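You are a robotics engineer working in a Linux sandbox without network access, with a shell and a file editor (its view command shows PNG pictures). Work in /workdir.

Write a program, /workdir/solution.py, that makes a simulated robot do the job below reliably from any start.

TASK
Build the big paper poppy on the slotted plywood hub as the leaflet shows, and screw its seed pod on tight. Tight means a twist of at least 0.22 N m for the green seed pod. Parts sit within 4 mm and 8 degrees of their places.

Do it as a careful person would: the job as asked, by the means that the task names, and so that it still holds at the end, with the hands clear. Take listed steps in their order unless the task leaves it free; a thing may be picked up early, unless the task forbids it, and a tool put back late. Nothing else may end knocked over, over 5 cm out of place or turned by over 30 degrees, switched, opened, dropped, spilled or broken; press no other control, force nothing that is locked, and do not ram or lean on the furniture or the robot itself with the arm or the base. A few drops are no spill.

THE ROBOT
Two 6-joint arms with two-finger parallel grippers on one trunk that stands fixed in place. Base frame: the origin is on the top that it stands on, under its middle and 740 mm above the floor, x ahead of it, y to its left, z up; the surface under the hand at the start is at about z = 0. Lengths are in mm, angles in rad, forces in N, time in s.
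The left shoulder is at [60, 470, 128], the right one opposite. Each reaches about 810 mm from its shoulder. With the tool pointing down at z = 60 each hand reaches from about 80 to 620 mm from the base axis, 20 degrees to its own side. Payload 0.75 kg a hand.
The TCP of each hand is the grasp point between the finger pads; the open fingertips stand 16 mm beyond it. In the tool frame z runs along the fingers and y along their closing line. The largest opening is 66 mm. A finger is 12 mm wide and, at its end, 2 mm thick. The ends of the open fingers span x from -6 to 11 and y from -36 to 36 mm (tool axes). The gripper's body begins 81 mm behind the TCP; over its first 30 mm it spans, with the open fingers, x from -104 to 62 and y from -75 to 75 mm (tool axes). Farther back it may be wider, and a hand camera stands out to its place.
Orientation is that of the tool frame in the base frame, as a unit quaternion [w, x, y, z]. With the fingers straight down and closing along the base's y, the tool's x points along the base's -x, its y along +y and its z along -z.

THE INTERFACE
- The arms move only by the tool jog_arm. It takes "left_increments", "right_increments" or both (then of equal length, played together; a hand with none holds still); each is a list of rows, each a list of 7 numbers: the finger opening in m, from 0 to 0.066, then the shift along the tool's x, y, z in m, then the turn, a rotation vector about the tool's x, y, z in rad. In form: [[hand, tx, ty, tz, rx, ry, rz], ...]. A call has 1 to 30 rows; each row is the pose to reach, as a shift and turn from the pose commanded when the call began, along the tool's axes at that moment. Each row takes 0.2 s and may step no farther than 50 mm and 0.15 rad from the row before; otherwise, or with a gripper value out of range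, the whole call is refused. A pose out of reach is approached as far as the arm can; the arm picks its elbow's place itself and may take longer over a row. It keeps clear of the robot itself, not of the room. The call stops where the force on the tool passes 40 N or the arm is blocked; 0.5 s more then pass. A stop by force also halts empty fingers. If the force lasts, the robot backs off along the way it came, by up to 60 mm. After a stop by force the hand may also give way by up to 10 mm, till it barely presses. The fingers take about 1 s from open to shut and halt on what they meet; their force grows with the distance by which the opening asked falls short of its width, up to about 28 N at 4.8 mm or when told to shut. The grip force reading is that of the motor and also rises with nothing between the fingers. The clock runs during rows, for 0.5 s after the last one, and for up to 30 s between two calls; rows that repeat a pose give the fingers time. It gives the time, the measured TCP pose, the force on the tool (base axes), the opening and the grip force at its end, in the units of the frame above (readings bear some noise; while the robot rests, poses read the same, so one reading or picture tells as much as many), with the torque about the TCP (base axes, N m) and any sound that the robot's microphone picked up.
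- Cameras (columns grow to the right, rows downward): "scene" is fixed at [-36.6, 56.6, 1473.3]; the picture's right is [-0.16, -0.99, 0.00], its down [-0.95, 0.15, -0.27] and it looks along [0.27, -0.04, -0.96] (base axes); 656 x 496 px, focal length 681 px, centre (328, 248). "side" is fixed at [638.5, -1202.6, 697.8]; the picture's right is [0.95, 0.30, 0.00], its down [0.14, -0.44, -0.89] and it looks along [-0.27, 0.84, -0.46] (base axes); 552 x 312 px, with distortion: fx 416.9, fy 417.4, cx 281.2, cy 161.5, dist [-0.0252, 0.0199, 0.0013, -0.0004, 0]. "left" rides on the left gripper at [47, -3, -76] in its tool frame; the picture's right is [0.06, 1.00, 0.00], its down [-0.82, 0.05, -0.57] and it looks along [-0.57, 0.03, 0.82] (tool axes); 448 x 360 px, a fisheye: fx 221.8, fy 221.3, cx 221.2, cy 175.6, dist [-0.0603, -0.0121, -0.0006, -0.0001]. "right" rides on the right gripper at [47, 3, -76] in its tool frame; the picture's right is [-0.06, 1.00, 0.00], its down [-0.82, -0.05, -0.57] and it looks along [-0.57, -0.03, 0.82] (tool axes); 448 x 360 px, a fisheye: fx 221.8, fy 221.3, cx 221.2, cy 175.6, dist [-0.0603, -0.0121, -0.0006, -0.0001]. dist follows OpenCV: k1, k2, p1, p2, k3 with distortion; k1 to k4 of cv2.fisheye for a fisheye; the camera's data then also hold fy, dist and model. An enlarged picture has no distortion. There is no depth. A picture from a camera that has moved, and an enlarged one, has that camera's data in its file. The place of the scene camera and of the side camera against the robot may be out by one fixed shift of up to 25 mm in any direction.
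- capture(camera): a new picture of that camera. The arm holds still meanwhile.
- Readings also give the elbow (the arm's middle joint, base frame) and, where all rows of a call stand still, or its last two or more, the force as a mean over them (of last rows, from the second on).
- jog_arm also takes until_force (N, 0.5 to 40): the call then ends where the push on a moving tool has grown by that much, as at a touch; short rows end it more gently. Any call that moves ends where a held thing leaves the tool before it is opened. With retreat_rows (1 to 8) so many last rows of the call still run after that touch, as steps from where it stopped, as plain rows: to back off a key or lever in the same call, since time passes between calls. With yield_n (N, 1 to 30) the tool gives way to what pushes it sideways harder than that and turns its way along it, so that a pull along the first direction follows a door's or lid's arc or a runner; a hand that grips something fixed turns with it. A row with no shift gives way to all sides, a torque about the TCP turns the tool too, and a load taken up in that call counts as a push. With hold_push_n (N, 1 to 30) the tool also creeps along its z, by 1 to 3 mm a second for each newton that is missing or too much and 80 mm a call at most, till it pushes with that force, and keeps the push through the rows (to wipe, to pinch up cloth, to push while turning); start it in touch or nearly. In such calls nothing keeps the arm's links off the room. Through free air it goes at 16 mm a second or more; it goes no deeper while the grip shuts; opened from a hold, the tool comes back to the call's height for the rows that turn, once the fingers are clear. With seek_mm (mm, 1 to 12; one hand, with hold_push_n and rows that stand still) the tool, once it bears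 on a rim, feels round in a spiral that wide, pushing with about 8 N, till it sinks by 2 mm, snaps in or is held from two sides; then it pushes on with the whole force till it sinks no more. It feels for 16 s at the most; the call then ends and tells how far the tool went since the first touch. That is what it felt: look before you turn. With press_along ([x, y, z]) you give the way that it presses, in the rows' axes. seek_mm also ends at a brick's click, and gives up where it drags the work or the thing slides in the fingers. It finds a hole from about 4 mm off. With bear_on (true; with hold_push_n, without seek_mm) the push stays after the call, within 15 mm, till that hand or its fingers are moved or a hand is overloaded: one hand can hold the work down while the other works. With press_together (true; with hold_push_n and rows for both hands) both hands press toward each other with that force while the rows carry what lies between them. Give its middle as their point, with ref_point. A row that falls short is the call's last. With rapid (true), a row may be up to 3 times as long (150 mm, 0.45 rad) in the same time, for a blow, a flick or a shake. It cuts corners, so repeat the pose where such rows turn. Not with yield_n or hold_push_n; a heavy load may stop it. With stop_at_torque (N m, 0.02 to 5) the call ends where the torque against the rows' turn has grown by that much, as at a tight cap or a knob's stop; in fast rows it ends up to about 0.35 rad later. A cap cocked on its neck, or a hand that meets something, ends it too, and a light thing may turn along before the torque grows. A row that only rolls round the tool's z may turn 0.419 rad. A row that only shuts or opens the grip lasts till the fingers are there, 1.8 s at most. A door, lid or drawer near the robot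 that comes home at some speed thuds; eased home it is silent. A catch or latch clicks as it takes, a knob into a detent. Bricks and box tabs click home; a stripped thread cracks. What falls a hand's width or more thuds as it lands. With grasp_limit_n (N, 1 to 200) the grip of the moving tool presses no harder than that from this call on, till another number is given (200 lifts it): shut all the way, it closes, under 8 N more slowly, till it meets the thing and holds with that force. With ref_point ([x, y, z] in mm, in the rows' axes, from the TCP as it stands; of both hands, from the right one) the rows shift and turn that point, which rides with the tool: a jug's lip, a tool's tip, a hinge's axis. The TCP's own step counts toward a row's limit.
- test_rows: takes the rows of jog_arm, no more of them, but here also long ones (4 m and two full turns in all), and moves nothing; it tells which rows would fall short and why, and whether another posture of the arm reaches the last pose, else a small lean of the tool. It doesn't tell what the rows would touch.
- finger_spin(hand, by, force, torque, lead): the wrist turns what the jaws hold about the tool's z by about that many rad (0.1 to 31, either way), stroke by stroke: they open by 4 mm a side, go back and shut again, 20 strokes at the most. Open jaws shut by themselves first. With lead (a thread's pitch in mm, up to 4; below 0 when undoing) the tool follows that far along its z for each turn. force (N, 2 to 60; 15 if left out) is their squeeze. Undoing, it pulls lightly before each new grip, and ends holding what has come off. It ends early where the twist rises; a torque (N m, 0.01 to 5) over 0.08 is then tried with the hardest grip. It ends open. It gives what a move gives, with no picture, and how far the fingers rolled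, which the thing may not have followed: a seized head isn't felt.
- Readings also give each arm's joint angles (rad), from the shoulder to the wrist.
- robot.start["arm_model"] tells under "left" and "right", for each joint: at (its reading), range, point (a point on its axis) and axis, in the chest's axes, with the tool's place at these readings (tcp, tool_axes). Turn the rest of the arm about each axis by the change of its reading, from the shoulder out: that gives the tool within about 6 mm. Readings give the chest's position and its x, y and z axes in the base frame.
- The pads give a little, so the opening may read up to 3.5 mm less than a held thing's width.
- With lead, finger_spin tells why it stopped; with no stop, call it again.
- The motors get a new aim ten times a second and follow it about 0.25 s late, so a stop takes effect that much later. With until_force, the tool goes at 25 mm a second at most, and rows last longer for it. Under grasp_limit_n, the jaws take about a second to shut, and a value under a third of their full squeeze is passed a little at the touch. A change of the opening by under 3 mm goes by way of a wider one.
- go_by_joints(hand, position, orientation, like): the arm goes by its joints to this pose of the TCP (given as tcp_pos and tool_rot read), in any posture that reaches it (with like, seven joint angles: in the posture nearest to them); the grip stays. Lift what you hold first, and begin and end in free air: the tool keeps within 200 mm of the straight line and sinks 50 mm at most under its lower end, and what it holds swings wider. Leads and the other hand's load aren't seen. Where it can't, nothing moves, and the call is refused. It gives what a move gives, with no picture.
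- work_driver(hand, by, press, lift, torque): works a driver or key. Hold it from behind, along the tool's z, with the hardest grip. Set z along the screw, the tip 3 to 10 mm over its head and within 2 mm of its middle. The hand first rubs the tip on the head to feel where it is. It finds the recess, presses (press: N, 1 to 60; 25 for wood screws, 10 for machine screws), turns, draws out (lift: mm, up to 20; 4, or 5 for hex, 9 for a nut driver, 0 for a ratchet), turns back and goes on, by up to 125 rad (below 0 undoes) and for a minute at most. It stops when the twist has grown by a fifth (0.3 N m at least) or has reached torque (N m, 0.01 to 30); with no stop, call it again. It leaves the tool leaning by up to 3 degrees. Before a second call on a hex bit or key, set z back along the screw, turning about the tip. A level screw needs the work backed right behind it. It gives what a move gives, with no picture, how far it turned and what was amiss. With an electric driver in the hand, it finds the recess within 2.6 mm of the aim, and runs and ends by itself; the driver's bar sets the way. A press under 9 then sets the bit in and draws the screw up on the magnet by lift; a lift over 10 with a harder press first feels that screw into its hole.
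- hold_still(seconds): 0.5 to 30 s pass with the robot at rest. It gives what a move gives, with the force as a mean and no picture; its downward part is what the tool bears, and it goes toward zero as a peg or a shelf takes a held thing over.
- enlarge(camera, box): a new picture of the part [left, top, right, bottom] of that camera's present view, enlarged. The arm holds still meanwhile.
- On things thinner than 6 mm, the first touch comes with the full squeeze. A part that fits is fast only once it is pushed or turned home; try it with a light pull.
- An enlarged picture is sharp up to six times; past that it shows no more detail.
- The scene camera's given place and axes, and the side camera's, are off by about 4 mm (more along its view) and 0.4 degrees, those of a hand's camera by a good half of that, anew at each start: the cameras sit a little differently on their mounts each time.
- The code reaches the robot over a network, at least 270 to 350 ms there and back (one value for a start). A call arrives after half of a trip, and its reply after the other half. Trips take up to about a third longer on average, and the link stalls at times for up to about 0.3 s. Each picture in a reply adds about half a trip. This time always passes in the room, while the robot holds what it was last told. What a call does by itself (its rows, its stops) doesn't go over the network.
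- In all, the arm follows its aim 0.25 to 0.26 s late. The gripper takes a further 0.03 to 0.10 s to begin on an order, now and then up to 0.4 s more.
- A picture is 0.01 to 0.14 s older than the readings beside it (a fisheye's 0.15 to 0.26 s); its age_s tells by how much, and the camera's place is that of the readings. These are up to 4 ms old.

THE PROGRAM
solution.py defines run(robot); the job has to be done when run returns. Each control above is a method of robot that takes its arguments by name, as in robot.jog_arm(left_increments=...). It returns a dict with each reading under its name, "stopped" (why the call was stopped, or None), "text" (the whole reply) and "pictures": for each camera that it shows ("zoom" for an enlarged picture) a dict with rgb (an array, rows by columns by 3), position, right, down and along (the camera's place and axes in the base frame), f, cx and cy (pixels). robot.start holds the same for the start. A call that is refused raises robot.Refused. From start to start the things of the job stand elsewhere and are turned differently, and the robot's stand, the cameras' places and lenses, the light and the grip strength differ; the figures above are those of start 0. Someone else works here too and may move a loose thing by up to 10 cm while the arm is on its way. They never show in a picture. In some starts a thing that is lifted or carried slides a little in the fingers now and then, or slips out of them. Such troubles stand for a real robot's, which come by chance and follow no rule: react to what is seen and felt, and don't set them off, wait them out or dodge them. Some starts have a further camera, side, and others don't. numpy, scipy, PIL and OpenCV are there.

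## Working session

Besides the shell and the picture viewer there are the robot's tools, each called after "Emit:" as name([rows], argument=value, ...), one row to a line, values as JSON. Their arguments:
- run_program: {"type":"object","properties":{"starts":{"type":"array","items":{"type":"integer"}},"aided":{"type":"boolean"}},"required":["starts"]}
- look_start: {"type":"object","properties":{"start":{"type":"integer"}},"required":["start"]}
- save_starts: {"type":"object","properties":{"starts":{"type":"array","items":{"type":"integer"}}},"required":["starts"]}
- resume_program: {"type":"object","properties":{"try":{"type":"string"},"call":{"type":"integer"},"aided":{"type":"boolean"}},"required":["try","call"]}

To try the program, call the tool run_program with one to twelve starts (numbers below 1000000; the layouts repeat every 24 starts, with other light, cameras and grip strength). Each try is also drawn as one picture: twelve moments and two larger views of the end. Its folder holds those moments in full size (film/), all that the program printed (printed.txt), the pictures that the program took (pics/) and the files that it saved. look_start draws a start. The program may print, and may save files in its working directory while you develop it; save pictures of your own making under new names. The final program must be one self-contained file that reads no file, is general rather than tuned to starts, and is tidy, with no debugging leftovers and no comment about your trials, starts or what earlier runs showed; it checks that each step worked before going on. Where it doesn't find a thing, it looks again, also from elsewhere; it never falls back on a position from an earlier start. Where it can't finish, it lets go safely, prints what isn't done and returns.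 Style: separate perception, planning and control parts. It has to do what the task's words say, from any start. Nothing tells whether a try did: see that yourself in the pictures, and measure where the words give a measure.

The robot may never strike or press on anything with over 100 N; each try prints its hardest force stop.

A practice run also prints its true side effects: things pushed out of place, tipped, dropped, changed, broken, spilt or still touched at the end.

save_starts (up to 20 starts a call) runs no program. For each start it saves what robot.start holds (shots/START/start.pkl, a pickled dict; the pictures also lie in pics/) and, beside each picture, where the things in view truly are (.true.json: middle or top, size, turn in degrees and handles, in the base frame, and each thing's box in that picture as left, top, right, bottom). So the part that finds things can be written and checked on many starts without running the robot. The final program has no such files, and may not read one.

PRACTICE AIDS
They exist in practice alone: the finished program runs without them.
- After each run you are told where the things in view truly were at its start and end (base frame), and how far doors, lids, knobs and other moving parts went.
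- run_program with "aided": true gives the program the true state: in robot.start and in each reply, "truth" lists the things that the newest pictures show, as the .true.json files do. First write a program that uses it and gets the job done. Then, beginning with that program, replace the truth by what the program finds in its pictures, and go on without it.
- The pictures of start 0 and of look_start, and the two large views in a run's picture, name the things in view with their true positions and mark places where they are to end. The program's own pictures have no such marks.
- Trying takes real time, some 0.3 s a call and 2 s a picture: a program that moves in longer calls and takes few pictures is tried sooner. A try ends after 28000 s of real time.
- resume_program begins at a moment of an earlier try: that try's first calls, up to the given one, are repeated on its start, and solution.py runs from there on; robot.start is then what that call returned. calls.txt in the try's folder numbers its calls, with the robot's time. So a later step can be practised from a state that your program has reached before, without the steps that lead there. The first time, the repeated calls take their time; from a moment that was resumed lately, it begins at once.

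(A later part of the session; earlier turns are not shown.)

```bash
cd /workdir/dev; cat src/10_base.py src/30_planning.py
```

```text
"""Build the paper poppy: four large petals, four small petals, the stamen ring, the seed pod.

The file has five parts: geometry, perception, planning, control and the job itself.
Lengths are in mm and angles in rad; a pose is a 4 x 4 matrix in the robot's base frame.
"""
import contextlib
import copy
import itertools
from collections import Counter, namedtuple
from dataclasses import dataclass
from functools import lru_cache

import cv2
import numpy as np
from scipy.interpolate import CubicSpline
from scipy.optimize import least_squares
from scipy.spatial import cKDTree
from scipy.spatial.transform import Rotation

# ======================================================================================
# Geometry: poses, the parts' shapes and the arms' kinematics
# ======================================================================================

DEG = np.pi / 180
UP = np.array([0.0, 0.0, 1.0])
SIDES = ("left", "right")


def rot_x(angle):
    c, s = np.cos(angle), np.sin(angle)
    return np.array([[1, 0, 0], [0, c, -s], [0, s, c]])


def rot_y(angle):
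    c, s = np.cos(angle), np.sin(angle)
    return np.array([[c, 0, s], [0, 1, 0], [-s, 0, c]])


def rot_z(angle):
    c, s = np.cos(angle), np.sin(angle)
    return np.array([[c, -s, 0], [s, c, 0], [0, 0, 1]])


def turn_matrix(vector):
    return cv2.Rodrigues(np.asarray(vector, float))[0]


def turn_vector(matrix):
    return Rotation.from_matrix(matrix[:3, :3]).as_rotvec()


def frame(rotation=None, position=(0, 0, 0)):
    pose = np.eye(4)
    if rotation is not None:
        pose[:3, :3] = rotation
    pose[:3, 3] = position
    return pose


def shift(x=0.0, y=0.0, z=0.0):
    return frame(None, (x, y, z))


def inverse(pose):
    return frame(pose[:3, :3].T, -pose[:3, :3].T @ pose[:3, 3])


def carry(pose, points):
    """Points given in a pose's own axes, expressed in the axes that the pose is given in."""
    return np.asarray(points, float) @ pose[:3, :3].T + pose[:3, 3]


def nudge(step):
    """The pose for six small numbers: a rotation vector, then a shift."""
    return frame(turn_matrix(step[:3]), step[3:])


def difference(pose, other):
    """The nudge, in the axes of pose, that leads from pose to other."""
    between = inverse(pose) @ other
    return np.r_[turn_vector(between), between[:3, 3]]


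def distance(pose, other):
    return float(np.linalg.norm(pose[:3, 3] - other[:3, 3]))


def heading(pose):
    return float(np.arctan2(pose[1, 0], pose[0, 0]))


def tilt(pose):
    return float(np.arccos(np.clip(pose[2, 2], -1, 1)))


def wrap(angle, period=2 * np.pi):
    return (angle + period / 2) % period - period / 2


def unit(vectors):
    return vectors / np.maximum(np.linalg.norm(vectors, axis=-1, keepdims=True), 1e-9)


def circle(radius, height, count=24):
    angles = np.arange(count) * 2 * np.pi / count
    return np.c_[radius * np.cos(angles), radius * np.sin(angles), np.full(count, float(height))]


def drum(radius, low, high, count=24):
    return np.r_[circle(radius, low, count), circle(radius, high, count)]


def rectangle(half_x, half_y, height=0.0):
    return np.array([(half_x, half_y, height), (-half_x, half_y, height),
                     (-half_x, -half_y, height), (half_x, -half_y, height)])


def block(low, high, pitch=1e9):
    """A grid of points that fills a box, its corners included."""
    axes = [np.linspace(a, b, int((b - a) / pitch) + 2) if b > a else [a] for a, b in zip(low, high)]
    return np.stack(np.meshgrid(*axes, indexing="ij"), -1).reshape(-1, 3).astype(float)


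DOWN = rot_y(np.pi)  # the tool's axes with the fingers straight down

# The hub's frame lies in the middle of its underside, with x toward an outer slot.
HUB_RADIUS, HUB_TOP = 68.0, 20.0
BOSS_RADIUS, BOSS_TOP = 12.0, 38.0
STUD_RADIUS, STUD_TOP = 4.0, 60.0
SLOT_HALF, SLOT_FLOOR, SLOT_PITCH = np.array([6.3, 8.3]), 4.0, 3.7 * DEG
SLOTS = [frame(rot_z(k * np.pi / 4)) @ shift(x=28.0 if k % 2 else 52.0, z=SLOT_FLOOR) for k in range(8)]
SLOTS_FOR = {"large": (0, 2, 4, 6), "small": (1, 3, 5, 7)}

# A petal's frame lies in the middle of its peg's foot, with x toward the blade.
PEG_HALF, PEG_HEIGHT, PEG_BEVEL = np.array([6.0, 8.0]), 33.0, 0.7
PEG_CORNERS = block((*-PEG_HALF, 0), (*PEG_HALF, PEG_HEIGHT))

# The ring's and the pod's frames lie in the middle of their undersides.
RING_RADIUS, RING_PLATE = 29.0, 3.0
RING_CORE, RING_TOP, RING_HOLE = 17.3, 12.0, 4.6
POD_RADIUS, POD_TOP, POD_TRAVEL, THREAD_PITCH = 17.0, 30.0, 8.3, 1.25
POD_PROFILE = ((14.9, 0.0), (14.9, 10.8), (16.4, 13.0), (17.0, 19.0), (16.7, 25.0), (14.0, 28.2))

# A petal board's frame lies in the middle of its underside; it has a socket at each corner.
BOARD_HALVES, BOARD_TOP = ((111.0, 98.0), (94.0, 89.0)), 12.0
SOCKET_INSET, SOCKET_HALF, SOCKET_TOP, SOCKET_PITCH = 25.0, 14.0, 27.0, 5 * DEG

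# The leaflet's frame lies in the middle of its lower edge, with x toward its back.
LEAFLET_HALF, LEAFLET_HEIGHT, LEAFLET_LEAN = 210.0, 265.0, 27 * DEG
POLE_RADIUS, POLE_FOOT, ARM_FOOT = 22.0, 50.0, 112.0


class Blade:
    """A petal's paper blade, given by its side edge (root to corner) and half of its far rim."""

    def __init__(self, side, rim, rest_pitch):
        side, rim, mirror = np.array(side), np.array(rim), np.array([1, -1, 1])
        self.side = CubicSpline(np.linspace(0, 1, len(side)), side)
        across = np.r_[side[-1:], rim, rim[-2::-1] * mirror, side[-1:] * mirror]
        self.rim = CubicSpline(np.linspace(0, 1, len(across)), across)
        self.root, self.tip, self.rest_pitch = side[0] * (1, 0, 1), rim[-1], rest_pitch
        self.border = self.contour(0.0)
        self.coloured = self.contour(0.27)
        self.middle = self.coloured.mean(0)

    def contour(self, start):
        """The closed edge of the blade from a share of its length outward."""
        side = self.side(np.linspace(start, 1, 12))
        return np.r_[side, self.rim(np.linspace(0, 1, 12))[1:-1], side[::-1] * (1, -1, 1)]

    def spine(self, along):
        return self.root + np.multiply.outer(along, self.tip - self.root)

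    def surface(self):
        rows = []
        for along in np.linspace(0.04, 1, 14):
            edge, middle = self.side(along), self.spine(along)
            across = np.linspace(-1, 1, int(edge[1] / 4) + 2)
            rows.append(middle + np.c_[across ** 2, across, across ** 2] * (edge - middle))
        return np.concatenate(rows)

    def lying(self, yaw):
        """The pose of a petal that lies on the table with its peg at the origin."""
        return frame(rot_z(yaw) @ rot_y(self.rest_pitch), (0, 0, PEG_HALF[0] * np.sin(self.rest_pitch)))


BLADES = {
    "large": Blade([(6.0, 8.1, 19.0), (16.3, 16.9, 23.9), (25.2, 28.1, 27.7), (33.5, 39.5, 31.1),
                    (41.5, 50.6, 34.8), (49.7, 60.8, 38.7), (58.9, 68.9, 43.2), (68.7, 71.0, 48.7),
                    (77.8, 70.9, 55.6)],
                   [(95.1, 51.1, 50.7), (107.1, 27.5, 45.7), (110.7, 0.0, 45.1)], 22 * DEG),
    "small": Blade([(6.0, 8.3, 19.3), (13.8, 13.7, 27.7), (21.5, 21.8, 35.1), (28.6, 30.2, 41.9),
                    (35.1, 38.6, 49.3), (42.0, 45.9, 57.0), (48.9, 50.8, 65.9), (56.2, 51.7, 76.2),
                    (63.8, 52.0, 86.6)],
                   [(78.2, 36.8, 82.1), (86.2, 18.9, 78.6), (88.6, 0.0, 77.0)], 41 * DEG),
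}


@dataclass(eq=False)
class Part:
    """A thing of the job: a "large" or "small" petal, the "ring", the "pod" or the "hub"."""
    kind: str
    pose: np.ndarray


@dataclass(eq=False)
class Board:
    pose: np.ndarray
    half: tuple

    def sockets(self):
        return carry(self.pose, rectangle(*np.subtract(self.half, SOCKET_INSET), BOARD_TOP))


# The assembly: the kind and pose of what belongs in each place on the hub, in the leaflet's order.
PLACES = {**{slot: (kind, SLOTS[slot]) for kind, slots in SLOTS_FOR.items() for slot in slots},
          "ring": ("ring", shift(z=BOSS_TOP)), "pod": ("pod", shift(z=BOSS_TOP + RING_TOP))}
# A petal goes in upright, and leans outward in its slot once it is let go.
RESTING = {place: (kind, pose @ frame(rot_y(SLOT_PITCH * (kind in BLADES)))) for place, (kind, pose) in PLACES.items()}

FINGER_TIP, PAD_X, WIDE_OPEN = 16.0, 3.0, 66.0
HAND_BOXES = np.array([((-24, -76, -100), (24, 76, -70)),      # the rail
                       ((20, -12, -96), (63, 12, -72)),        # the fisheye camera
                       ((-45, -30, -230), (30, 30, -100)),     # the wrist
                       ((-114, -28, -142), (-45, 28, -94))],   # the camera behind the hand
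                      float)


def finger_hull(opening, sign):
    """The corners of one finger, in the tool's axes."""
    sections = ((FINGER_TIP, -2.0, 8.4, 0.0, 2.0), (-42.0, -24.0, 24.0, 5.0, 29.0), (-72.0, -24.0, 24.0, 5.0, 29.0))
    return np.array([(x, sign * (opening / 2 + y), z) for z, x0, x1, y0, y1 in sections
                     for x in (x0, x1) for y in (y0, y1)])


class Kinematics:
    """One arm: waist, shoulder, elbow and a three-axis wrist. Angles are signed as on the right arm."""

    def __init__(self, model, chest):
        points = np.array(model["point"])
        self.shoulder = points[1] + chest
        self.upper = np.linalg.norm(points[3] - points[1])
        self.fore = np.linalg.norm(points[5] - points[3])
        self.hand = np.linalg.norm(np.array(model["tcp"]) - points[5])
        self.crank = np.arccos((points[3, 2] - points[1, 2]) / self.upper) - model["at"][1]
        self.low, self.high = np.delete(np.array(model["range"]), 2, 0).T

    def joints_at(self, angles):
        """The places of the shoulder, the elbow and the wrist."""
        outward = np.array([np.cos(angles[0]), np.sin(angles[0]), 0])
        first, second = angles[1] + self.crank, angles[1] + angles[2]
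        elbow = self.shoulder + self.upper * (np.sin(first) * outward + np.cos(first) * UP)
        return self.shoulder, elbow, elbow + self.fore * (np.sin(second) * outward + np.cos(second) * UP)

    def forward(self, angles):
        axes = (rot_z(angles[0]) @ rot_y(angles[1] + angles[2]) @ rot_z(angles[3])
                @ rot_y(angles[4]) @ rot_z(angles[5]))
        return frame(axes, self.joints_at(angles)[2] + self.hand * axes[:, 2])

    def backward(self, pose):
        """The elbow-up angles for a pose; the arm is stretched out toward one that is too far."""
        wrist = pose[:3, 3] - self.hand * pose[:3, 2] - self.shoulder
        waist, out = np.arctan2(wrist[1], wrist[0]), np.hypot(wrist[0], wrist[1])
        cosine = (wrist @ wrist - self.upper ** 2 - self.fore ** 2) / (2 * self.upper * self.fore)
        bend = np.arccos(np.clip(cosine, -1, 1))
        first = np.arctan2(out, wrist[2]) - np.arctan2(self.fore * np.sin(bend), self.upper + self.fore * cosine)
        rest = (rot_z(waist) @ rot_y(first + bend)).T @ pose[:3, :3]
        return np.array([waist, first - self.crank, bend + self.crank, np.arctan2(rest[1, 2], rest[0, 2]),
                         np.arccos(np.clip(rest[2, 2], -1, 1)), np.arctan2(rest[2, 1], -rest[2, 0])])

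    def slack(self, angles):
        """How far the angles are from a joint's limit, a stretched elbow or a stretched wrist."""
        return min((angles - self.low).min(), (self.high - angles).min(),
                   angles[2] - self.crank - 0.15, angles[4] - 0.4)



# ======================================================================================
# Planning: grasps, free room, routes, the site of the flower and the next move
# ======================================================================================

# A grasp is the tool's pose in a part's frame, with the fingers' opening before and on the part.
Grasp = namedtuple("Grasp", "cost tool opening width fits")
# A move takes a part to a goal pose: a place on the hub or, with place None, a spot on the table.
Move = namedtuple("Move", "cost side part grasp goal place")

HOVER = 40.0
PARKED = {"left": np.array([1.8, -0.3, 2.0, 0, 1.44, 0]), "right": np.array([-1.8, -0.3, 2.0, 0, 1.44, 0])}


def pinch(height, lean, yaw=0.0):
    """The tool's pose with the pads centred at some height on a part's axis."""
    return frame(rot_z(yaw) @ rot_y(-lean) @ DOWN, (0, 0, height)) @ shift(-PAD_X, 0, -12)


def petal_grasps():
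    """By the peg's head. With the blade away from the camera the peg's foot is in view, as fitting needs."""
    return ([Grasp(((lean - 12) / 25) ** 2, pinch(26, lean * DEG), 30, 15, True) for lean in range(-12, 61, 8)]
            + [Grasp(0.5 + ((lean - 20) / 30) ** 2, pinch(26, -lean * DEG, np.pi), 30, 15, False) for lean in range(-4, 61, 16)])


def round_grasps(height, opening, width, cost=0.0):
    return [Grasp(cost + (lean / 22) ** 2, pinch(height + abs(lean) / 12, lean * DEG, yaw * DEG), opening, width, True)
            for lean in (0, -10, 10, -20, 20, -30) for yaw in range(0, 360, 20)]


GRASPS = {kind: sorted(grasps, key=lambda grasp: grasp.cost) for kind, grasps in {
    "large": petal_grasps(), "small": petal_grasps(), "ring": round_grasps(7.5, WIDE_OPEN, 54),
    "pod": round_grasps(13, 50, 32), "hub": round_grasps(30, 40, 23) + round_grasps(48, 24, 7, 1.0)}.items()}

CLOUDS = {**{kind: np.r_[blade.surface(), block((*-PEG_HALF, 0), (*PEG_HALF, PEG_HEIGHT), 7)] for kind, blade in BLADES.items()},
          "ring": np.r_[drum(RING_RADIUS + 1, 0, RING_TOP, 36), circle(15, RING_TOP, 12)],
          "pod": np.r_[drum(POD_RADIUS, 0, POD_TOP), circle(POD_RADIUS, 15)]}
DISC_CLOUD = np.concatenate([circle(HUB_RADIUS, 0, 60)] + [circle(r, HUB_TOP, int(r)) for r in (68, 58, 48, 38, 28, 18)])
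POST_CLOUD = np.concatenate([circle(BOSS_RADIUS, z) for z in (26, 32, BOSS_TOP)] + [circle(STUD_RADIUS, z, 8) for z in (46, 53, STUD_TOP)])
ROBOT_CLOUD = np.concatenate(
    [circle(POLE_RADIUS, z, 12) for z in range(20, 560, 15)] + [drum(POLE_FOOT, 0, 20, 30)]
    + [circle(radius, z, int(radius / 2)) + (60, y, 0) for y in (470, -470)
       for radius, z in [(ARM_FOOT, 0), (ARM_FOOT, 15), (90, 15)] + [(62, z) for z in range(30, 180, 15)]])


def flower_cloud(fitted, post=True):
    parts = [carry(pose, CLOUDS[kind]) for kind, pose in map(RESTING.get, fitted)]
    return np.concatenate([DISC_CLOUD] + [POST_CLOUD] * post + parts)


def fixture_cloud(world):
    clouds = [ROBOT_CLOUD]
    for board in world.boards:
        clouds.append(carry(board.pose, block((*np.negative(board.half), BOARD_TOP), (*board.half, BOARD_TOP), 9)))
        clouds += [socket + block((-SOCKET_HALF, -SOCKET_HALF, 7), (SOCKET_HALF, SOCKET_HALF, SOCKET_TOP - BOARD_TOP), 9) @ board.pose[:3, :3].T
                   for socket in board.sockets()]
    if world.leaflet is not None:
        face = block((0, -LEAFLET_HALF, 0), (0, LEAFLET_HALF, LEAFLET_HEIGHT), 12)
        clouds.append(carry(world.leaflet, face + np.outer(face[:, 2] * np.tan(LEAFLET_LEAN) - 5, (1, 0, 0))))
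    return np.concatenate(clouds)


def plan_gap(points, others, most=80.0):
    """The gap between two clouds as seen from above."""
    return min(cKDTree(others[:, :2]).query(points[:, :2], distance_upper_bound=most)[0].min(), most)
< truncated lines 342-414 >
...s(c[1] - roll) + c[2] / 200):
            tool = frame(bearing @ rot_y(-leaning) @ rot_z(-rolled) @ DOWN, point) @ shift(-10, 0, -reach - farther)
            angles = self.rig.angles_for(side, tool)
            if self.rig.arms[side].slack(angles) > 0.08 and space.room(self.rig.arms[side], angles, tool, WIDE_OPEN, WIDE_OPEN) > 25:
                return angles
        return None

    # ---- routes

    def raised(self, side, angles, height, farthest):
        """The posture with the tool lifted to some height and drawn in toward the shoulder."""
        kinematics, tool = self.rig.arms[side], self.rig.tool(side, angles)
        tool[2, 3] = max(tool[2, 3], height)
        outward = np.array([np.cos(angles[0]), np.sin(angles[0]), 0])
        tool[:3, 3] -= outward * max((tool[:3, 3] - kinematics.shoulder) @ outward - farthest, 0)
        for _ in range(20):
            lifted = self.rig.angles_for(side, tool)
            if lifted[2] - kinematics.crank > 0.2:
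                break
            tool[:3, 3] -= 8 * outward
        lifted[5] = angles[5] + wrap(lifted[5] - angles[5])
        return np.clip(lifted, kinematics.low + 0.03, kinematics.high - 0.03)

    def route(self, side, start, goal, width, opening, load=None, grip=None):
        """Joint readings to pass through; load is the part in the hand and grip its pose in the tool's axes."""
        space, kinematics = self.space(load), self.rig.arms[side]
        carried = None if load is None else carry(grip, self.cloud(load)[::3])

        def room(angles):
            tool = self.rig.tool(side, angles)
            spare = min(space.room(kinematics, angles, tool, width, opening, 25.0), tool[2, 3] - 30)
            if carried is None:
                return spare
            points = carry(tool, carried)
            return min(spare, space.room_for(points, 25.0), points[:, 2].min())

        def tightest(points, enough):
            least = np.inf
            for first, second in zip(points, points[1:]):
                for angles in np.linspace(first, second, int((np.abs(second - first) * (30, 30, 25, 12, 12, 8)).max()) + 2):
                    least = min(least, room(angles))
                    if least < enough:
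                        return least
            return least

        wanted, best = min(22, room(start) - 1.5, room(goal) - 1.5), (-np.inf, None)
        for farthest, height in itertools.product((900, 380), (0, 100, 130, 170, 220, 280)):
            points = [start, self.raised(side, start, height, 900), self.raised(side, start, height, farthest),
                      self.raised(side, goal, height, farthest), self.raised(side, goal, height, 900), goal]
            least = tightest(points, best[0])
            if least > best[0]:
                best = (least, points)
            if least >= wanted:
                break
        return [second for first, second in zip(best[1], best[1][1:]) if np.abs(second - first).max() > 1e-3] or [goal]

    # ---- moves

    def picks(self, part, space):
        """Yields the (cost, side, grasp) triples by which a part can be taken."""
        sides = [side for side in SIDES if np.linalg.norm(part.pose[:3, 3] - self.rig.arms[side].shoulder) < 790]
        for grasp, side in itertools.product(GRASPS[part.kind], sides):
            strain = self.strain_at(side, space, part.pose @ grasp.tool, grasp)
            if np.isfinite(strain):
                yield grasp.cost + strain + 0.4 * self.failures[side, id(grasp)], side, grasp

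    def picks_now(self, part):
        """All ways to take a part as things stand, the cheapest first."""
        own = flower_cloud(self.world.fitted, post=False) if part.kind == "hub" else CLOUDS[part.kind]
        beyond_grip = own[np.hypot(own[:, 0], own[:, 1]) > (16 if part.kind in (*BLADES, "hub") else 40)]
        return sorted(self.picks(part, self.space(part, extra=[carry(part.pose, beyond_grip)])), key=lambda entry: entry[0])

    def cheapest(self, part, picks, goals, space, limit=np.inf):
        """The best move out of some picks and some (cost, pose, place) goals, if one costs less than limit."""
        best = None
        for pick_cost, side, grasp in picks:
            for goal_cost, goal, place in goals:
                cost = pick_cost + goal_cost
                if cost < limit - 0.05 and (grasp.fits or place is None):
                    cost += self.strain_at(side, space, goal @ grasp.tool, grasp)
                    if cost < limit:
                        best, limit = Move(cost, side, part, grasp, goal, place), cost
        return best

    def fitting_goals(self, kind, hub):
        turns = [np.eye(4)] if kind in BLADES else headings((0, 0, 0), 360, 30)
        return [(0.3 * self.failures[place], hub @ PLACES[place][1] @ turn, place)
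                for place in self.world.open_places(kind) for turn in turns]

    def fitting(self, part, picks):
        """The best move that takes a part straight to a place where it covers no other."""
        goals = self.fitting_goals(part.kind, self.world.hub.pose)
        others = [carry(other.pose, CLOUDS[other.kind]) for other in self.world.loose if other is not part]
        if others and part.kind in BLADES:
            gaps = [plan_gap(carry(goal, CLOUDS[part.kind]), np.concatenate(others)) for _, goal, _ in goals]
            goals = [(cost + 8 / gap, goal, place) for (cost, goal, place), gap in zip(goals, gaps) if gap > 6]
        return self.cheapest(part, picks, goals, self.space(part))

    def free_ground(self, points):
        """How far points are from anything that isn't bare table or a loose part."""
        depth = cv2.distanceTransform(self.world.ground.astype(np.uint8), cv2.DIST_L2, 3) * World.PITCH
        cells = np.rint((points[..., :2] - World.LOW) / World.PITCH).astype(int)
        inside = ((cells >= 0) & (cells < depth.shape[::-1])).all(-1)
        return np.where(inside, depth[cells[..., 1] * inside, cells[..., 0] * inside], 0)

    def flower_before(self, kind, site):
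        """The cloud of the flower as it will stand when the last part of some kind has its turn."""
        return carry(site, flower_cloud(self.world.fitted if kind == "large" else self.world.fitted | set(range(8))))

    def spots(self, part):
        """(cost, pose) pairs at which a part can lie clear of everything and of the flower to be, the best first."""
        if part.kind in BLADES:
            turns = [BLADES[part.kind].lying(yaw) for yaw in np.arange(0, 360, 20) * DEG]
            turns = [shift(*-carry(turn, BLADES[part.kind].middle / 2)[:2]) @ turn for turn in turns]
        else:
            turns = [np.eye(4)]
        grid = block((0, -640, 0), (560, 640, 0), 20)
        flower = carry(self.site, np.r_[flower_cloud(range(8)), flower_cloud(range(8)) * 1.06])
        taken = cKDTree(self.space(part, extra=[flower]).points[:, :2])
        grid = grid[(self.free_ground(grid) > 30) & (taken.query(grid[:, :2])[0] > 40)]
        found = []
        for turn in turns:
            points = grid[:, None] + carry(turn, CLOUDS[part.kind][::5])
            gaps = np.minimum(taken.query(points[..., :2], distance_upper_bound=45)[0], self.free_ground(points) + 5).min(1)
            found += [((45 - min(gap, 45)) / 30 + np.linalg.norm(spot - self.site[:3, 3]) / 1500, shift(*spot) @ turn)
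                      for gap, spot in zip(gaps, grid) if gap > 17]
        return sorted(found, key=lambda entry: entry[0])

    def setting_aside(self, part, picks, must_help=False):
        """A move to a spot on the table; if may be, to one from which the part can be fitted straight away."""
        if not picks:
            return None
        now, then = self.space(part), self.space(part, self.world.hub, extra=[self.flower_before(part.kind, self.site)])
        at_site = self.space(part, self.world.hub)
        fitters = [(cost, side, grasp) for side in SIDES for grasp in GRASPS[part.kind][:24] if grasp.fits
                   for cost in [min(self.strain_at(side, at_site, goal @ grasp.tool, grasp) + grasp.cost
                                    for _, goal, _ in self.fitting_goals(part.kind, self.site)[::1 if part.kind in BLADES else 3])]
                   if np.isfinite(cost)]
        fitters.sort(key=lambda entry: entry[0])
        best, limit = None, np.inf
        for cost, spot in self.spots(part):
            if cost + picks[0][0] > limit - 0.3:
                break
            near = [side for side in SIDES if np.linalg.norm(spot[:3, 3] - self.rig.arms[side].shoulder) < 720]
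            onward = self.cheapest(part, [entry for entry in fitters if entry[1] in near], [(0, spot, None)], then, limit - cost)
            if onward or not must_help:
                goals = [(cost + (onward.cost if onward else 4), spot, None)]
                move = self.cheapest(part, [entry for entry in picks[:30] if entry[1] in near], goals, now, limit)
                best, limit = (move, move.cost) if move else (best, limit)
        return best

    # ---- the flower's site

    def in_the_way(self, site):
        """The loose parts that a flower at some site would cover or shut in before their turn."""
        least, hardest = (6, 4.0) if site is self.world.hub.pose else (16, 2.0)

        def hindered(part):
            flower = self.flower_before(part.kind, site)
            gap = plan_gap(carry(part.pose, CLOUDS[part.kind]), flower)
            if gap < least or gap >= 80:
                return gap < least
            space = self.space(part, self.world.hub, extra=[flower, flower + (0, 0, 8)])
            return not any(cost < hardest for cost, _, _ in self.picks(part, space))
        return list(filter(hindered, self.world.loose))

    def builders(self, site):
        """For each kind still to be fitted, the arms that could fit it anywhere on a hub at this site."""
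        space = Space(fixture_cloud(self.world))
        able = {}
        for kind in {PLACES[place][0] for place in self.world.open_places()}:
            goals = self.fitting_goals(kind, site)
            grasp = GRASPS[kind][0]
            able[kind] = [side for side in SIDES
                          if (all if kind in BLADES else any)(np.isfinite(self.strain_at(side, space, goal @ grasp.tool, grasp))
                                                              for _, goal, _ in goals)]
        return able

    def choose_site(self):
        """Where to build: the fewest extra moves, with room and reach to spare. Gives the hub's move too."""
        world, hub = self.world, self.world.hub
        pickers = {part: {side for _, side, grasp in self.picks_now(part) if grasp.fits and grasp.cost < 1} for part in world.loose}
        fixtures = Space(fixture_cloud(world))
        uprights = Space(fixtures.points[fixtures.points[:, 2] > SOCKET_TOP + 2])
        whole, picks = flower_cloud(range(8))[::3], None

        def relays(able):
            return sum(1.6 for part in world.loose if not pickers[part] & set(able(part.kind)))

        candidates = [(-1.2 - 0.3 * len(world.fitted), hub.pose)]
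        if self.site is not None and distance(self.site, hub.pose) > 25:
            candidates.append((-0.3, self.site))
        grid = block((140, -330, 0), (500, 330, 0), 19)
        grid = grid[(self.free_ground(grid) > HUB_RADIUS + 10) & (fixtures.tree.query(grid + 10 * UP)[0] > HUB_RADIUS + 15)]
        candidates += [(0.0, frame(rot_z(heading(hub.pose)), spot)) for spot in grid]
        estimates = []
        for cost, pose in candidates:
            spans = {side: np.linalg.norm((pose[:3, 3] - self.rig.arms[side].shoulder)[:2]) for side in SIDES}
            within = [side for side in SIDES if 280 < spans[side] < 590]
            if within:
                cost += max(0, max(spans[side] for side in within) - 545) / 80
                near = sum(np.linalg.norm(carry(part.pose, CLOUDS[part.kind].mean(0))[:2] - pose[:2, 3]) < 165
                           for part in world.loose if part.kind != "large")
                estimates.append((cost + relays(lambda kind: within) + near, cost, pose))
        best = (np.inf, None, None)
        for estimate, base, pose in sorted(estimates, key=lambda entry: entry[0]):
            if estimate > best[0] - 0.1:
                break
            for turn in (0,) if base < -0.2 and (pose is hub.pose or pose is self.site) else (0, 15, -15, 30, -30, 45):
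                site = pose @ frame(rot_z(turn * DEG))
                room = min(2.5 * fixtures.room_for(carry(site, whole)), uprights.room_for(carry(site, whole), 45.0))
                cost = base + abs(turn) / 300 + (45 - room) / 20
                if room < (6 if pose is hub.pose else 22) or cost + estimate - base - 1.5 > best[0]:
                    continue
                able = self.builders(site)
                cost += relays(able.get) if all(able.values()) else np.inf
                cost += len(self.in_the_way(site)) if cost < best[0] else 0
                if cost < best[0]:
                    picks = self.picks_now(hub) if picks is None and pose is not hub.pose else picks
                    move = None if pose is hub.pose else self.cheapest(hub, picks, [(0, site, None)], fixtures)
                    if move or pose is hub.pose:
                        best = (cost, site, move)
        return best[1:]

    def next_move(self):
        """The next thing to do, or None if there is no way on."""
        world = self.world
        self.site, hub_move = self.choose_site()
        if self.site is None:
            return None
        kind = PLACES[world.open_places()[0]][0]
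        by_nearness = sorted(world.loose, key=lambda part: distance(part.pose, self.site))
        due = [part for part in by_nearness if part.kind == kind]
        blockers = self.in_the_way(self.site)
        attempts = itertools.chain(
            (self.setting_aside(part, self.picks_now(part)) for part in by_nearness if part in blockers and (hub_move or part not in due)),
            [hub_move] if hub_move else (self.fitting(part, self.picks_now(part)) for part in sorted(due, key=lambda part: self.failures[part])),
            (self.setting_aside(part, self.picks_now(part), True) for part in due))
        return next(filter(None, attempts), None)

    def onward(self, move, grip):
        """The move planned anew for the way the part has come to sit in the hand; grip is its pose in the tool's axes."""
        tool = inverse(grip)
        lowest_tip = carry(tool, finger_hull(move.grasp.width, 1)[:4])[:, 2].min()
        fits = move.grasp.fits and (move.part.kind not in BLADES or lowest_tip > HUB_TOP - SLOT_FLOOR + 0.5)
        picks = [(0.0, move.side, move.grasp._replace(tool=tool, fits=fits))]
        if move.place is not None:
            return self.fitting(move.part, picks) or self.setting_aside(move.part, picks)
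        same = self.cheapest(move.part, picks, [(0, move.goal, None)], self.space(move.part))
        return same or (None if move.part.kind == "hub" else self.setting_aside(move.part, picks))
```

```bash
cd /workdir/dev; sed -n 62,145p src/30_planning.py; cat src/26_rig.py src/28_world.py src/29_sight.py
```

```text
def plan_gap(points, others, most=80.0):
    """The gap between two clouds as seen from above."""
    return min(cKDTree(others[:, :2]).query(points[:, :2], distance_upper_bound=most)[0].min(), most)


@lru_cache(maxsize=None)
def hand_shape(width, opening):
    """The centres and half sizes of boxes round one side of the hand, and the margin that each needs."""
    levels = np.array([FINGER_TIP, 12, 8, 3, -3, -11, -20, -30, -42, -72])
    shares = np.minimum((FINGER_TIP - levels) / 58, 1)
    fingers = [((-2 - 22 * upper, width / 2 + 5 * lower, top), (8.4 + 15.6 * upper, opening / 2 + 2 + 27 * upper, bottom))
               for bottom, top, lower, upper in zip(levels, levels[1:], shares, shares[1:])]
    boxes = np.r_[fingers, HAND_BOXES]
    return boxes.mean(1), (boxes[:, 1] - boxes[:, 0]) / 2, np.r_[1 + 3 * shares[1:], np.full(len(HAND_BOXES), 10.0)]


class Space:
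    """Obstacles as points."""

    def __init__(self, *clouds):
        self.points = np.concatenate(clouds)
        self.tree = cKDTree(self.points)

    def room_for(self, points, most=40.0):
        return min(self.tree.query(points, distance_upper_bound=most)[0].min(), most)

    def room(self, kinematics, angles, tool, width, opening, most=40.0):
        """How many mm the hand and the forearm have to spare."""
        _, elbow, wrist = kinematics.joints_at(angles)
        room = self.room_for(np.linspace(elbow, wrist, 8), most + 45) - 45
        local = (self.points - tool[:3, 3]) @ tool[:3, :3]
        local[:, 1] = np.abs(local[:, 1])
        local = local[(local < np.add((63, 76, FINGER_TIP), most)).all(1) & (local[:, 0] > -124 - most)]
        if len(local):
            centres, halves, margins = hand_shape(round(width), round(opening))
            outside = np.maximum(np.abs(local[:, None] - centres) - halves, 0)
            room = min(room, (np.sqrt(np.square(outside).sum(-1).min(0)) - margins).min())
        return room


class Planner:
    """Decides what to do next and how to get there, from what is known of the world."""

    def __init__(self, rig, world):
        self.rig, self.world = rig, world
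        self.site = None
        self.failures = Counter()

    # ---- room and reach

    def cloud(self, part):
        return flower_cloud(self.world.fitted) if part.kind == "hub" else CLOUDS[part.kind]

    def space(self, *absent, extra=()):
        parts = [part for part in [self.world.hub] + self.world.loose if part is not None and part not in absent]
        return Space(fixture_cloud(self.world), *(carry(part.pose, self.cloud(part)) for part in parts), *extra)

    def strain(self, side, space, tools, width=WIDE_OPEN, opening=WIDE_OPEN):
        """A cost for how hard pressed an arm is at some poses; infinite where it can't take them."""
        kinematics = self.rig.arms[side]
        postures = [self.rig.angles_for(side, tool) for tool in tools]
        slack = min(map(kinematics.slack, postures))
        if slack < 0.04:
            return np.inf
        room = min(space.room(kinematics, angles, tool, width, opening, 8.0) for angles, tool in zip(postures, tools))
        return np.inf if room < 0 else max(0.35 - slack, 0) * 2 + max(6 - room, 0) / 10

    def strain_at(self, side, space, tool, grasp):
        return self.strain(side, space, (tool, shift(z=HOVER / 2) @ tool, shift(z=HOVER) @ tool), grasp.width, grasp.opening)

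    def viewpoint(self, side, point, reach, roll=0.0, lean=0.0):
        """Joint readings for a clear look at a point, as near as may be to a roll and an outward lean."""
        space, outward = self.space(), point - self.rig.arms[side].shoulder
        bearing = rot_z(np.arctan2(outward[1], outward[0]))
        choices = itertools.product(np.arange(-0.3, 1.2, 0.1), np.arange(-2.8, 2.9, 0.4), (0, 40, 100, 200))
        for leaning, rolled, farther in sorted(choices, key=lambda c: abs(c[0] - lean) + 0.3 * abs(c[1] - roll) + c[2] / 200):
            tool = frame(bearing @ rot_y(-leaning) @ rot_z(-rolled) @ DOWN, point) @ shift(-10, 0, -reach - farther)
            angles = self.rig.angles_for(side, tool)
            if self.rig.arms[side].slack(angles) > 0.08 and space.room(self.rig.arms[side], angles, tool, WIDE_OPEN, WIDE_OPEN) > 25:
                return angles
        return None



class Rig:
    """What the readings leave out: each joint's zero error and each camera's error on its mount."""

    JOINT_DOUBT = np.array([1.5, 1.0, 1.0, 3.0, 2.0, 4.0]) * DEG
    MOUNT_DOUBT = np.array([0.25 * DEG] * 3 + [2.2, 2.2, 4.0])
    SIGHT_DOUBT = np.array([0.15 * DEG] * 3 + [0.4] * 3)

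    def __init__(self, start):
        chest = np.array(start["chest position"], float)
        self.arms = {side: Kinematics(start["arm_model"][side], chest) for side in SIDES}
        tools = {side: self.arms[side].forward(six_angles(start["arm_model"][side]["at"], side)) for side in SIDES}
        self.mounts = {side: inverse(tools[side]) @ camera_pose(start["pictures"][side]) for side in SIDES}
        self.joint_errors = {side: np.zeros(6) for side in SIDES}
        self.mount_errors = {side: np.zeros(6) for side in SIDES}
        self.scene_shift = np.zeros(3)
        self.gains = {camera: white_balance(picture) for camera, picture in start["pictures"].items()}
        self.sightings, self.fingertips = [], {}
        for side in SIDES:
            self.sight_fingertips(side, start["pictures"][side], start[side + "_opening"])

    def sight_fingertips(self, side, picture, opening):
        """Find a camera's error on its mount from where the fingertips are in its picture."""
        view = View(picture, self.mounts[side], self.gains[side])
        fit = align(view, fingertip_outline(opening), np.eye(4), [0.2 * DEG] * 3 + [4, 3, 5], (8, 6, 4, 3, 2, 1, 0.5, 0.5))
        if fit.share > 0.8:
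            self.fingertips[side] = inverse(view.pose) @ fit.pose
            self.mount_errors[side] = difference(self.mounts[side], inverse(self.fingertips[side]))

    def read_angles(self, side, reply):
        """An arm's joint readings, trimmed by the reading of the TCP, which is the finer one."""
        angles, forward = six_angles(reply[side + "_joint angles"], side), self.arms[side].forward
        here = forward(angles)[:3, 3]
        rates = np.array([forward(angles + step)[:3, 3] - here for step in np.eye(6) / 1000]).T * 1000
        return angles + rates.T @ np.linalg.solve(rates @ rates.T + 150 ** 2 * np.eye(3), reply[side + "_tcp_pos"] - here)

    def tool(self, side, angles):
        """Where the tool truly is when the joints read these angles."""
        return self.arms[side].forward(angles + self.joint_errors[side])

    def angles_for(self, side, pose):
        """What the joints read when the tool is truly at this pose."""
        return self.arms[side].backward(pose) - self.joint_errors[side]

    def mount(self, side):
        return self.mounts[side] @ nudge(self.mount_errors[side])

    def view(self, camera, picture):
        if camera not in SIDES:
            return View(picture, shift(*self.scene_shift) @ camera_pose(picture), self.gains[camera])
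        angles = self.arms[camera].backward(camera_pose(picture) @ inverse(self.mounts[camera]))
        return View(picture, self.tool(camera, angles) @ self.mount(camera), self.gains[camera], angles, self.tool(camera, angles))

    def add_sighting(self, side, view, fit):
        doubt = np.sqrt(4 * np.diag(np.linalg.inv(fit.firmness)) + self.SIGHT_DOUBT ** 2)
        self.sightings.append((side, view.angles, inverse(view.pose) @ fit.pose, doubt))

    def calibrate(self, hub):
        """Fit the errors so that all sightings show one hub that lies flat on the table.

        Gives its pose, and the worst misfit as a multiple of what is to be expected.
        """
        def adopt(values):
            for side, block_of_values in zip(SIDES, values[:24].reshape(2, 12)):
                self.joint_errors[side] = block_of_values[:6] * self.JOINT_DOUBT
                self.mount_errors[side] = block_of_values[6:] * self.MOUNT_DOUBT
            return frame(rot_z(heading(hub) + values[26] * DEG), (*(hub[:2, 3] + values[24:26]), 0))

        def misfit(values):
            pose = adopt(values)
            return np.concatenate([values[:24], values[24:] / 50] + [
                difference(pose, self.tool(side, angles) @ self.mount(side) @ seen) / doubt
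                for side, angles, seen, doubt in self.sightings] + [
                carry(self.mount(side) @ seen, (PAD_X, 0, FINGER_TIP)) / 0.7 - np.divide((PAD_X, 0, FINGER_TIP), 0.7)
                for side, seen in self.fingertips.items()])
        result = least_squares(misfit, np.zeros(27), loss="soft_l1", f_scale=2.5, max_nfev=30)
        return adopt(result.x), np.abs(result.fun).max()


def six_angles(readings, side):
    """The angles of an arm's six moving joints; the left arm mirrors the right one."""
    angles = np.delete(np.array(readings, float), 2)
    return angles * (-1, 1, 1, -1, 1, -1) if side == "left" else angles


class World:
    """What is known of the table: where things are and how far the flower has got."""

    LOW, HIGH, PITCH = np.array([-120.0, -800.0]), np.array([780.0, 800.0]), 2.0

    def __init__(self):
        self.hub, self.fitted, self.loose = None, set(), []
        self.leaflet, self.boards, self.ground = None, [], None

    def open_places(self, kind=None):
        return [place for place, (belongs, _) in PLACES.items() if place not in self.fitted and kind in (None, belongs)]

    def missing(self):
        """The kinds of the things that are still to be found."""
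        wanted = Counter(PLACES[place][0] for place in self.open_places()) - Counter(part.kind for part in self.loose)
        return ["hub"] * (self.hub is None) + list(wanted.elements())

    def map_fixtures(self, view):
        """Find the table top, the leaflet and the boards in a view of the whole table."""
        chart = Chart(view, self.LOW, self.HIGH, 0.0, self.PITCH)
        self.ground = cv2.morphologyEx((chart.material == TABLE).astype(np.uint8), cv2.MORPH_OPEN, np.ones((3, 3))) > 0
        coarse = Chart(view, self.LOW, self.HIGH, 0.0, 2 * self.PITCH)
        leaflet = search_leaflet(coarse)
        self.leaflet = leaflet.pose if leaflet.score > 0.3 else None
        self.boards = search_boards(self.table_only(coarse))

    def table_only(self, chart):
        """The chart without the leaflet's drawings and without what lies beyond the table's edges."""
        corners = self.LOW + self.PITCH * cv2.convexHull(cv2.findNonZero(self.ground.astype(np.uint8)))[:, 0]
        table = [Patch(np.c_[corners, np.zeros(len(corners))], "table", True)]
        chart = chart.without(~chart.region(table, np.eye(4), 5))
        return chart if self.leaflet is None else chart.less([Patch(leaflet_face(), "card", True)], self.leaflet, 8)

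    def unexplained(self, chart, save=None):
        """The chart without the leaflet and without all known parts save one."""
        chart = self.table_only(chart)
        for part in [self.hub] * (self.hub is not None) + self.loose:
            if part is not save:
                chart = chart.less(self.figure(part), part.pose)
        return chart

    def figure(self, part):
        return flower_figure(self.fitted) if part.kind == "hub" else FIGURES[part.kind]

    def off_boards(self, chart):
        """The chart without the boards' wood, which looks like the hub's."""
        for board in self.boards:
            chart = chart.without(chart.region(board_figure(board.half), board.pose, 5) & np.isin(chart.material, (PALE, BROWN)))
        return chart

    def review(self, view):
        """Forget what a view belies, and look in it for what is missing."""
        chart = self.table_only(Chart(view, self.LOW, self.HIGH, 10.0, self.PITCH))
        for part in [self.hub] * (self.hub is not None) + self.loose:
            match = chart.match(self.figure(part), part.pose, 16)
            if match.clash > 0.22:
                self.forget(part)
            elif match.score > 0.5 and distance(match.pose, part.pose) > 12:
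                part.pose = match.pose
        if self.hub is None:
            match = search_flower(self.off_boards(self.unexplained(chart)), self.fitted, (330, 0), 420)
            self.hub = Part("hub", match.pose) if match.score > 0.35 else None
        if set(BLADES) & set(self.missing()):
            for kind, match in search_petals(self.unexplained(chart)):
                if kind in self.missing():
                    self.loose.append(Part(kind, self.supported(kind, match.pose)))
        for kind in {"ring", "pod"} & set(self.missing()):
            match = search_round(self.unexplained(chart), kind, (330, 0), 700)
            if match.score > 0.5:
                self.loose.append(Part(kind, match.pose))
        for part in [self.hub] * (self.hub is not None) + self.loose:
            self.ground |= chart.region(self.figure(part), part.pose, 12)
        self.ground |= chart.material == TABLE

    def forget(self, part):
        if part is self.hub:
            self.hub = None
        elif part in self.loose:
            self.loose.remove(part)

    def supported(self, kind, pose):
        """A petal's pose as seen from afar, made upright in a socket and lying anywhere else."""
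        for board in self.boards:
            for socket in board.sockets():
                if np.linalg.norm((socket - pose[:3, 3])[:2]) < 22 and abs(wrap(heading(pose) - heading(board.pose), np.pi / 2)) < 0.15:
                    return frame(rot_z(heading(pose)) @ rot_y(SOCKET_PITCH), socket)
        lying = BLADES[kind].lying(heading(pose))
        return shift(*(carry(pose, BLADES[kind].middle) - carry(lying, BLADES[kind].middle))[:2]) @ lying


LEVEL = 0.002  # how far a thing that lies flat may seem to be tilted, in rad


def refine(view, outline, pose, doubt, reach):
    """Fit an outline that is already within reach mm of its edges."""
    reaches = [step for step in (8, 6, 4, 3, 2, 1.4, 1, 0.7, 0.5) if step <= reach] + [0.5]
    return align(view, outline, pose, doubt, reaches)


def fit_petal(view, kind, guesses, doubt):
    """A petal's full pose from rough ones: first by its colours alone, then by its edges."""
    flat = plain(view)
    rough = max((align(flat, OUTLINES[kind], guess, doubt, (14, 11, 8, 6, 4, 3, 2, 2)) for guess in guesses), key=lambda fit: fit.count)
    return refine(view, OUTLINES[kind], rough.pose, np.multiply(doubt, 0.5), 2)


def sight_flower(view, world, reach, doubt):
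    """The hub's pose, within reach mm of where it is thought to be, or None."""
    pose, figure = world.hub.pose, flower_figure(world.fitted)
    if reach > 6:
        chart = world.off_boards(world.unexplained(Chart.around(view, pose[:3, 3], reach + 190, HUB_TOP), world.hub))
        match = chart.search(figure, [pose @ turn for turn in headings((0, 0, 0), 24, 6)], reach, (-3, -1.5, 0, 1.5, 3))
        pose, reach = match.pose, 4
    fit = refine(view, flower_outline(world.fitted), pose, doubt, reach)
    return fit if fit.share > 0.6 and fit.count > 25 else None


def sight_loose(view, world, part):
    """A loose part's pose in a close view of the place where it is thought to be, or None."""
    chart = world.unexplained(Chart.around(view, part.pose[:3, 3], 230), part)
    if part.kind in BLADES:
        middle = BLADES[part.kind].middle
        found = [match.pose for kind, match in search_petals(chart) if kind == part.kind]
        if not found:
            return None
        pose = min(found, key=lambda pose: np.linalg.norm(carry(pose, middle) - carry(part.pose, middle)))
        guesses = [chart.match(FIGURES[part.kind], part.pose, 40).pose, pose]
        guesses += [pose @ shift(*middle) @ frame(rot_x(roll * DEG)) @ shift(*-middle) for roll in (-14, 14)]
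        fit = fit_petal(view, part.kind, guesses, (0.3, 0.3, 0.2, 15, 15, 15))
    else:
        match = search_round(chart, part.kind, part.pose[:3, 3], 130)
        fit = refine(view, OUTLINES[part.kind], match.pose, (LEVEL, LEVEL, LEVEL, 5, 5, 5), 4) if match.score > 0.45 else None
    return fit if fit and fit.share > 0.55 else None


def sight_held(view, kind, grip, roughly):
    """The pose, in the tool's axes, of the part between the fingers, or None."""
    if kind not in BLADES:
        fit = refine(view, OUTLINES[kind], view.tool @ grip, (0.02, 0.02, LEVEL, 3, 3, 2), 4 if roughly else 2)
    elif roughly:
        swings = [view.tool @ shift(PAD_X, 0, 10) @ frame(rot_y(swing * DEG)) @ shift(-PAD_X, 0, -10) @ grip for swing in (0, -12, 12)]
        fit = fit_petal(view, kind, swings, (0.08, 0.2, 0.06, 5, 4, 5))
    else:
        fit = refine(view, OUTLINES[kind], view.tool @ grip, (0.01, 0.015, 0.01, 1, 1, 1), 1.4)
    return inverse(view.tool) @ fit.pose if fit.share > 0.55 and fit.count > 15 else None


def sight_fitted(view, world, place, height=POD_TRAVEL):
    """The pose of the part in a place on the flower, or None; a pod is expected at some height above its seat."""
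    kind, pose = RESTING[place]
    doubt = (0.03, 0.05, 0.02, 0.7, 0.7, 5) if kind in BLADES else (0.01, 0.01, LEVEL, 0.5, 0.5, 5)
    guess = world.hub.pose @ pose @ shift(z=height * (kind == "pod"))
    fit = refine(view, fitted_outline(place, world.fitted), guess, doubt, 3)
    return fit.pose if fit.share > (0.4 if kind == "ring" else 0.55) else None


def is_home(place, pose):
    """Whether a part at this pose in the hub's frame is fitted; the pod only has to stand on the stud."""
    miss = difference(RESTING[place][1], pose)
    highest = POD_TRAVEL + 3 if place == "pod" else 3.0
    return np.linalg.norm(miss[:3]) < 3.5 * DEG and np.linalg.norm(miss[3:5]) < 2.5 and miss[5] < highest


def cover_part(view, kind, pose):
    for patch in FIGURES[kind]:
        view.cover(carry(pose, patch.points), patch.convex, 1.0 if patch.convex else 3.0)


def arm_hulls(kinematics, angles):
    """Convex clouds that take in an arm's foot, links and hand."""
    shoulder, elbow, wrist = kinematics.joints_at(angles)
    ball = np.r_[drum(42, -35, 35, 8), circle(55, 0, 8)]
    hand = carry(kinematics.forward(angles), np.concatenate([block(*box) for box in HAND_BOXES] + [finger_hull(WIDE_OPEN, 1), finger_hull(WIDE_OPEN, -1)]))
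    return [drum(ARM_FOOT, 0, 20) + shoulder * (1, 1, 0), np.r_[ball + shoulder, ball + elbow], np.r_[ball + elbow, ball + wrist], hand]
```

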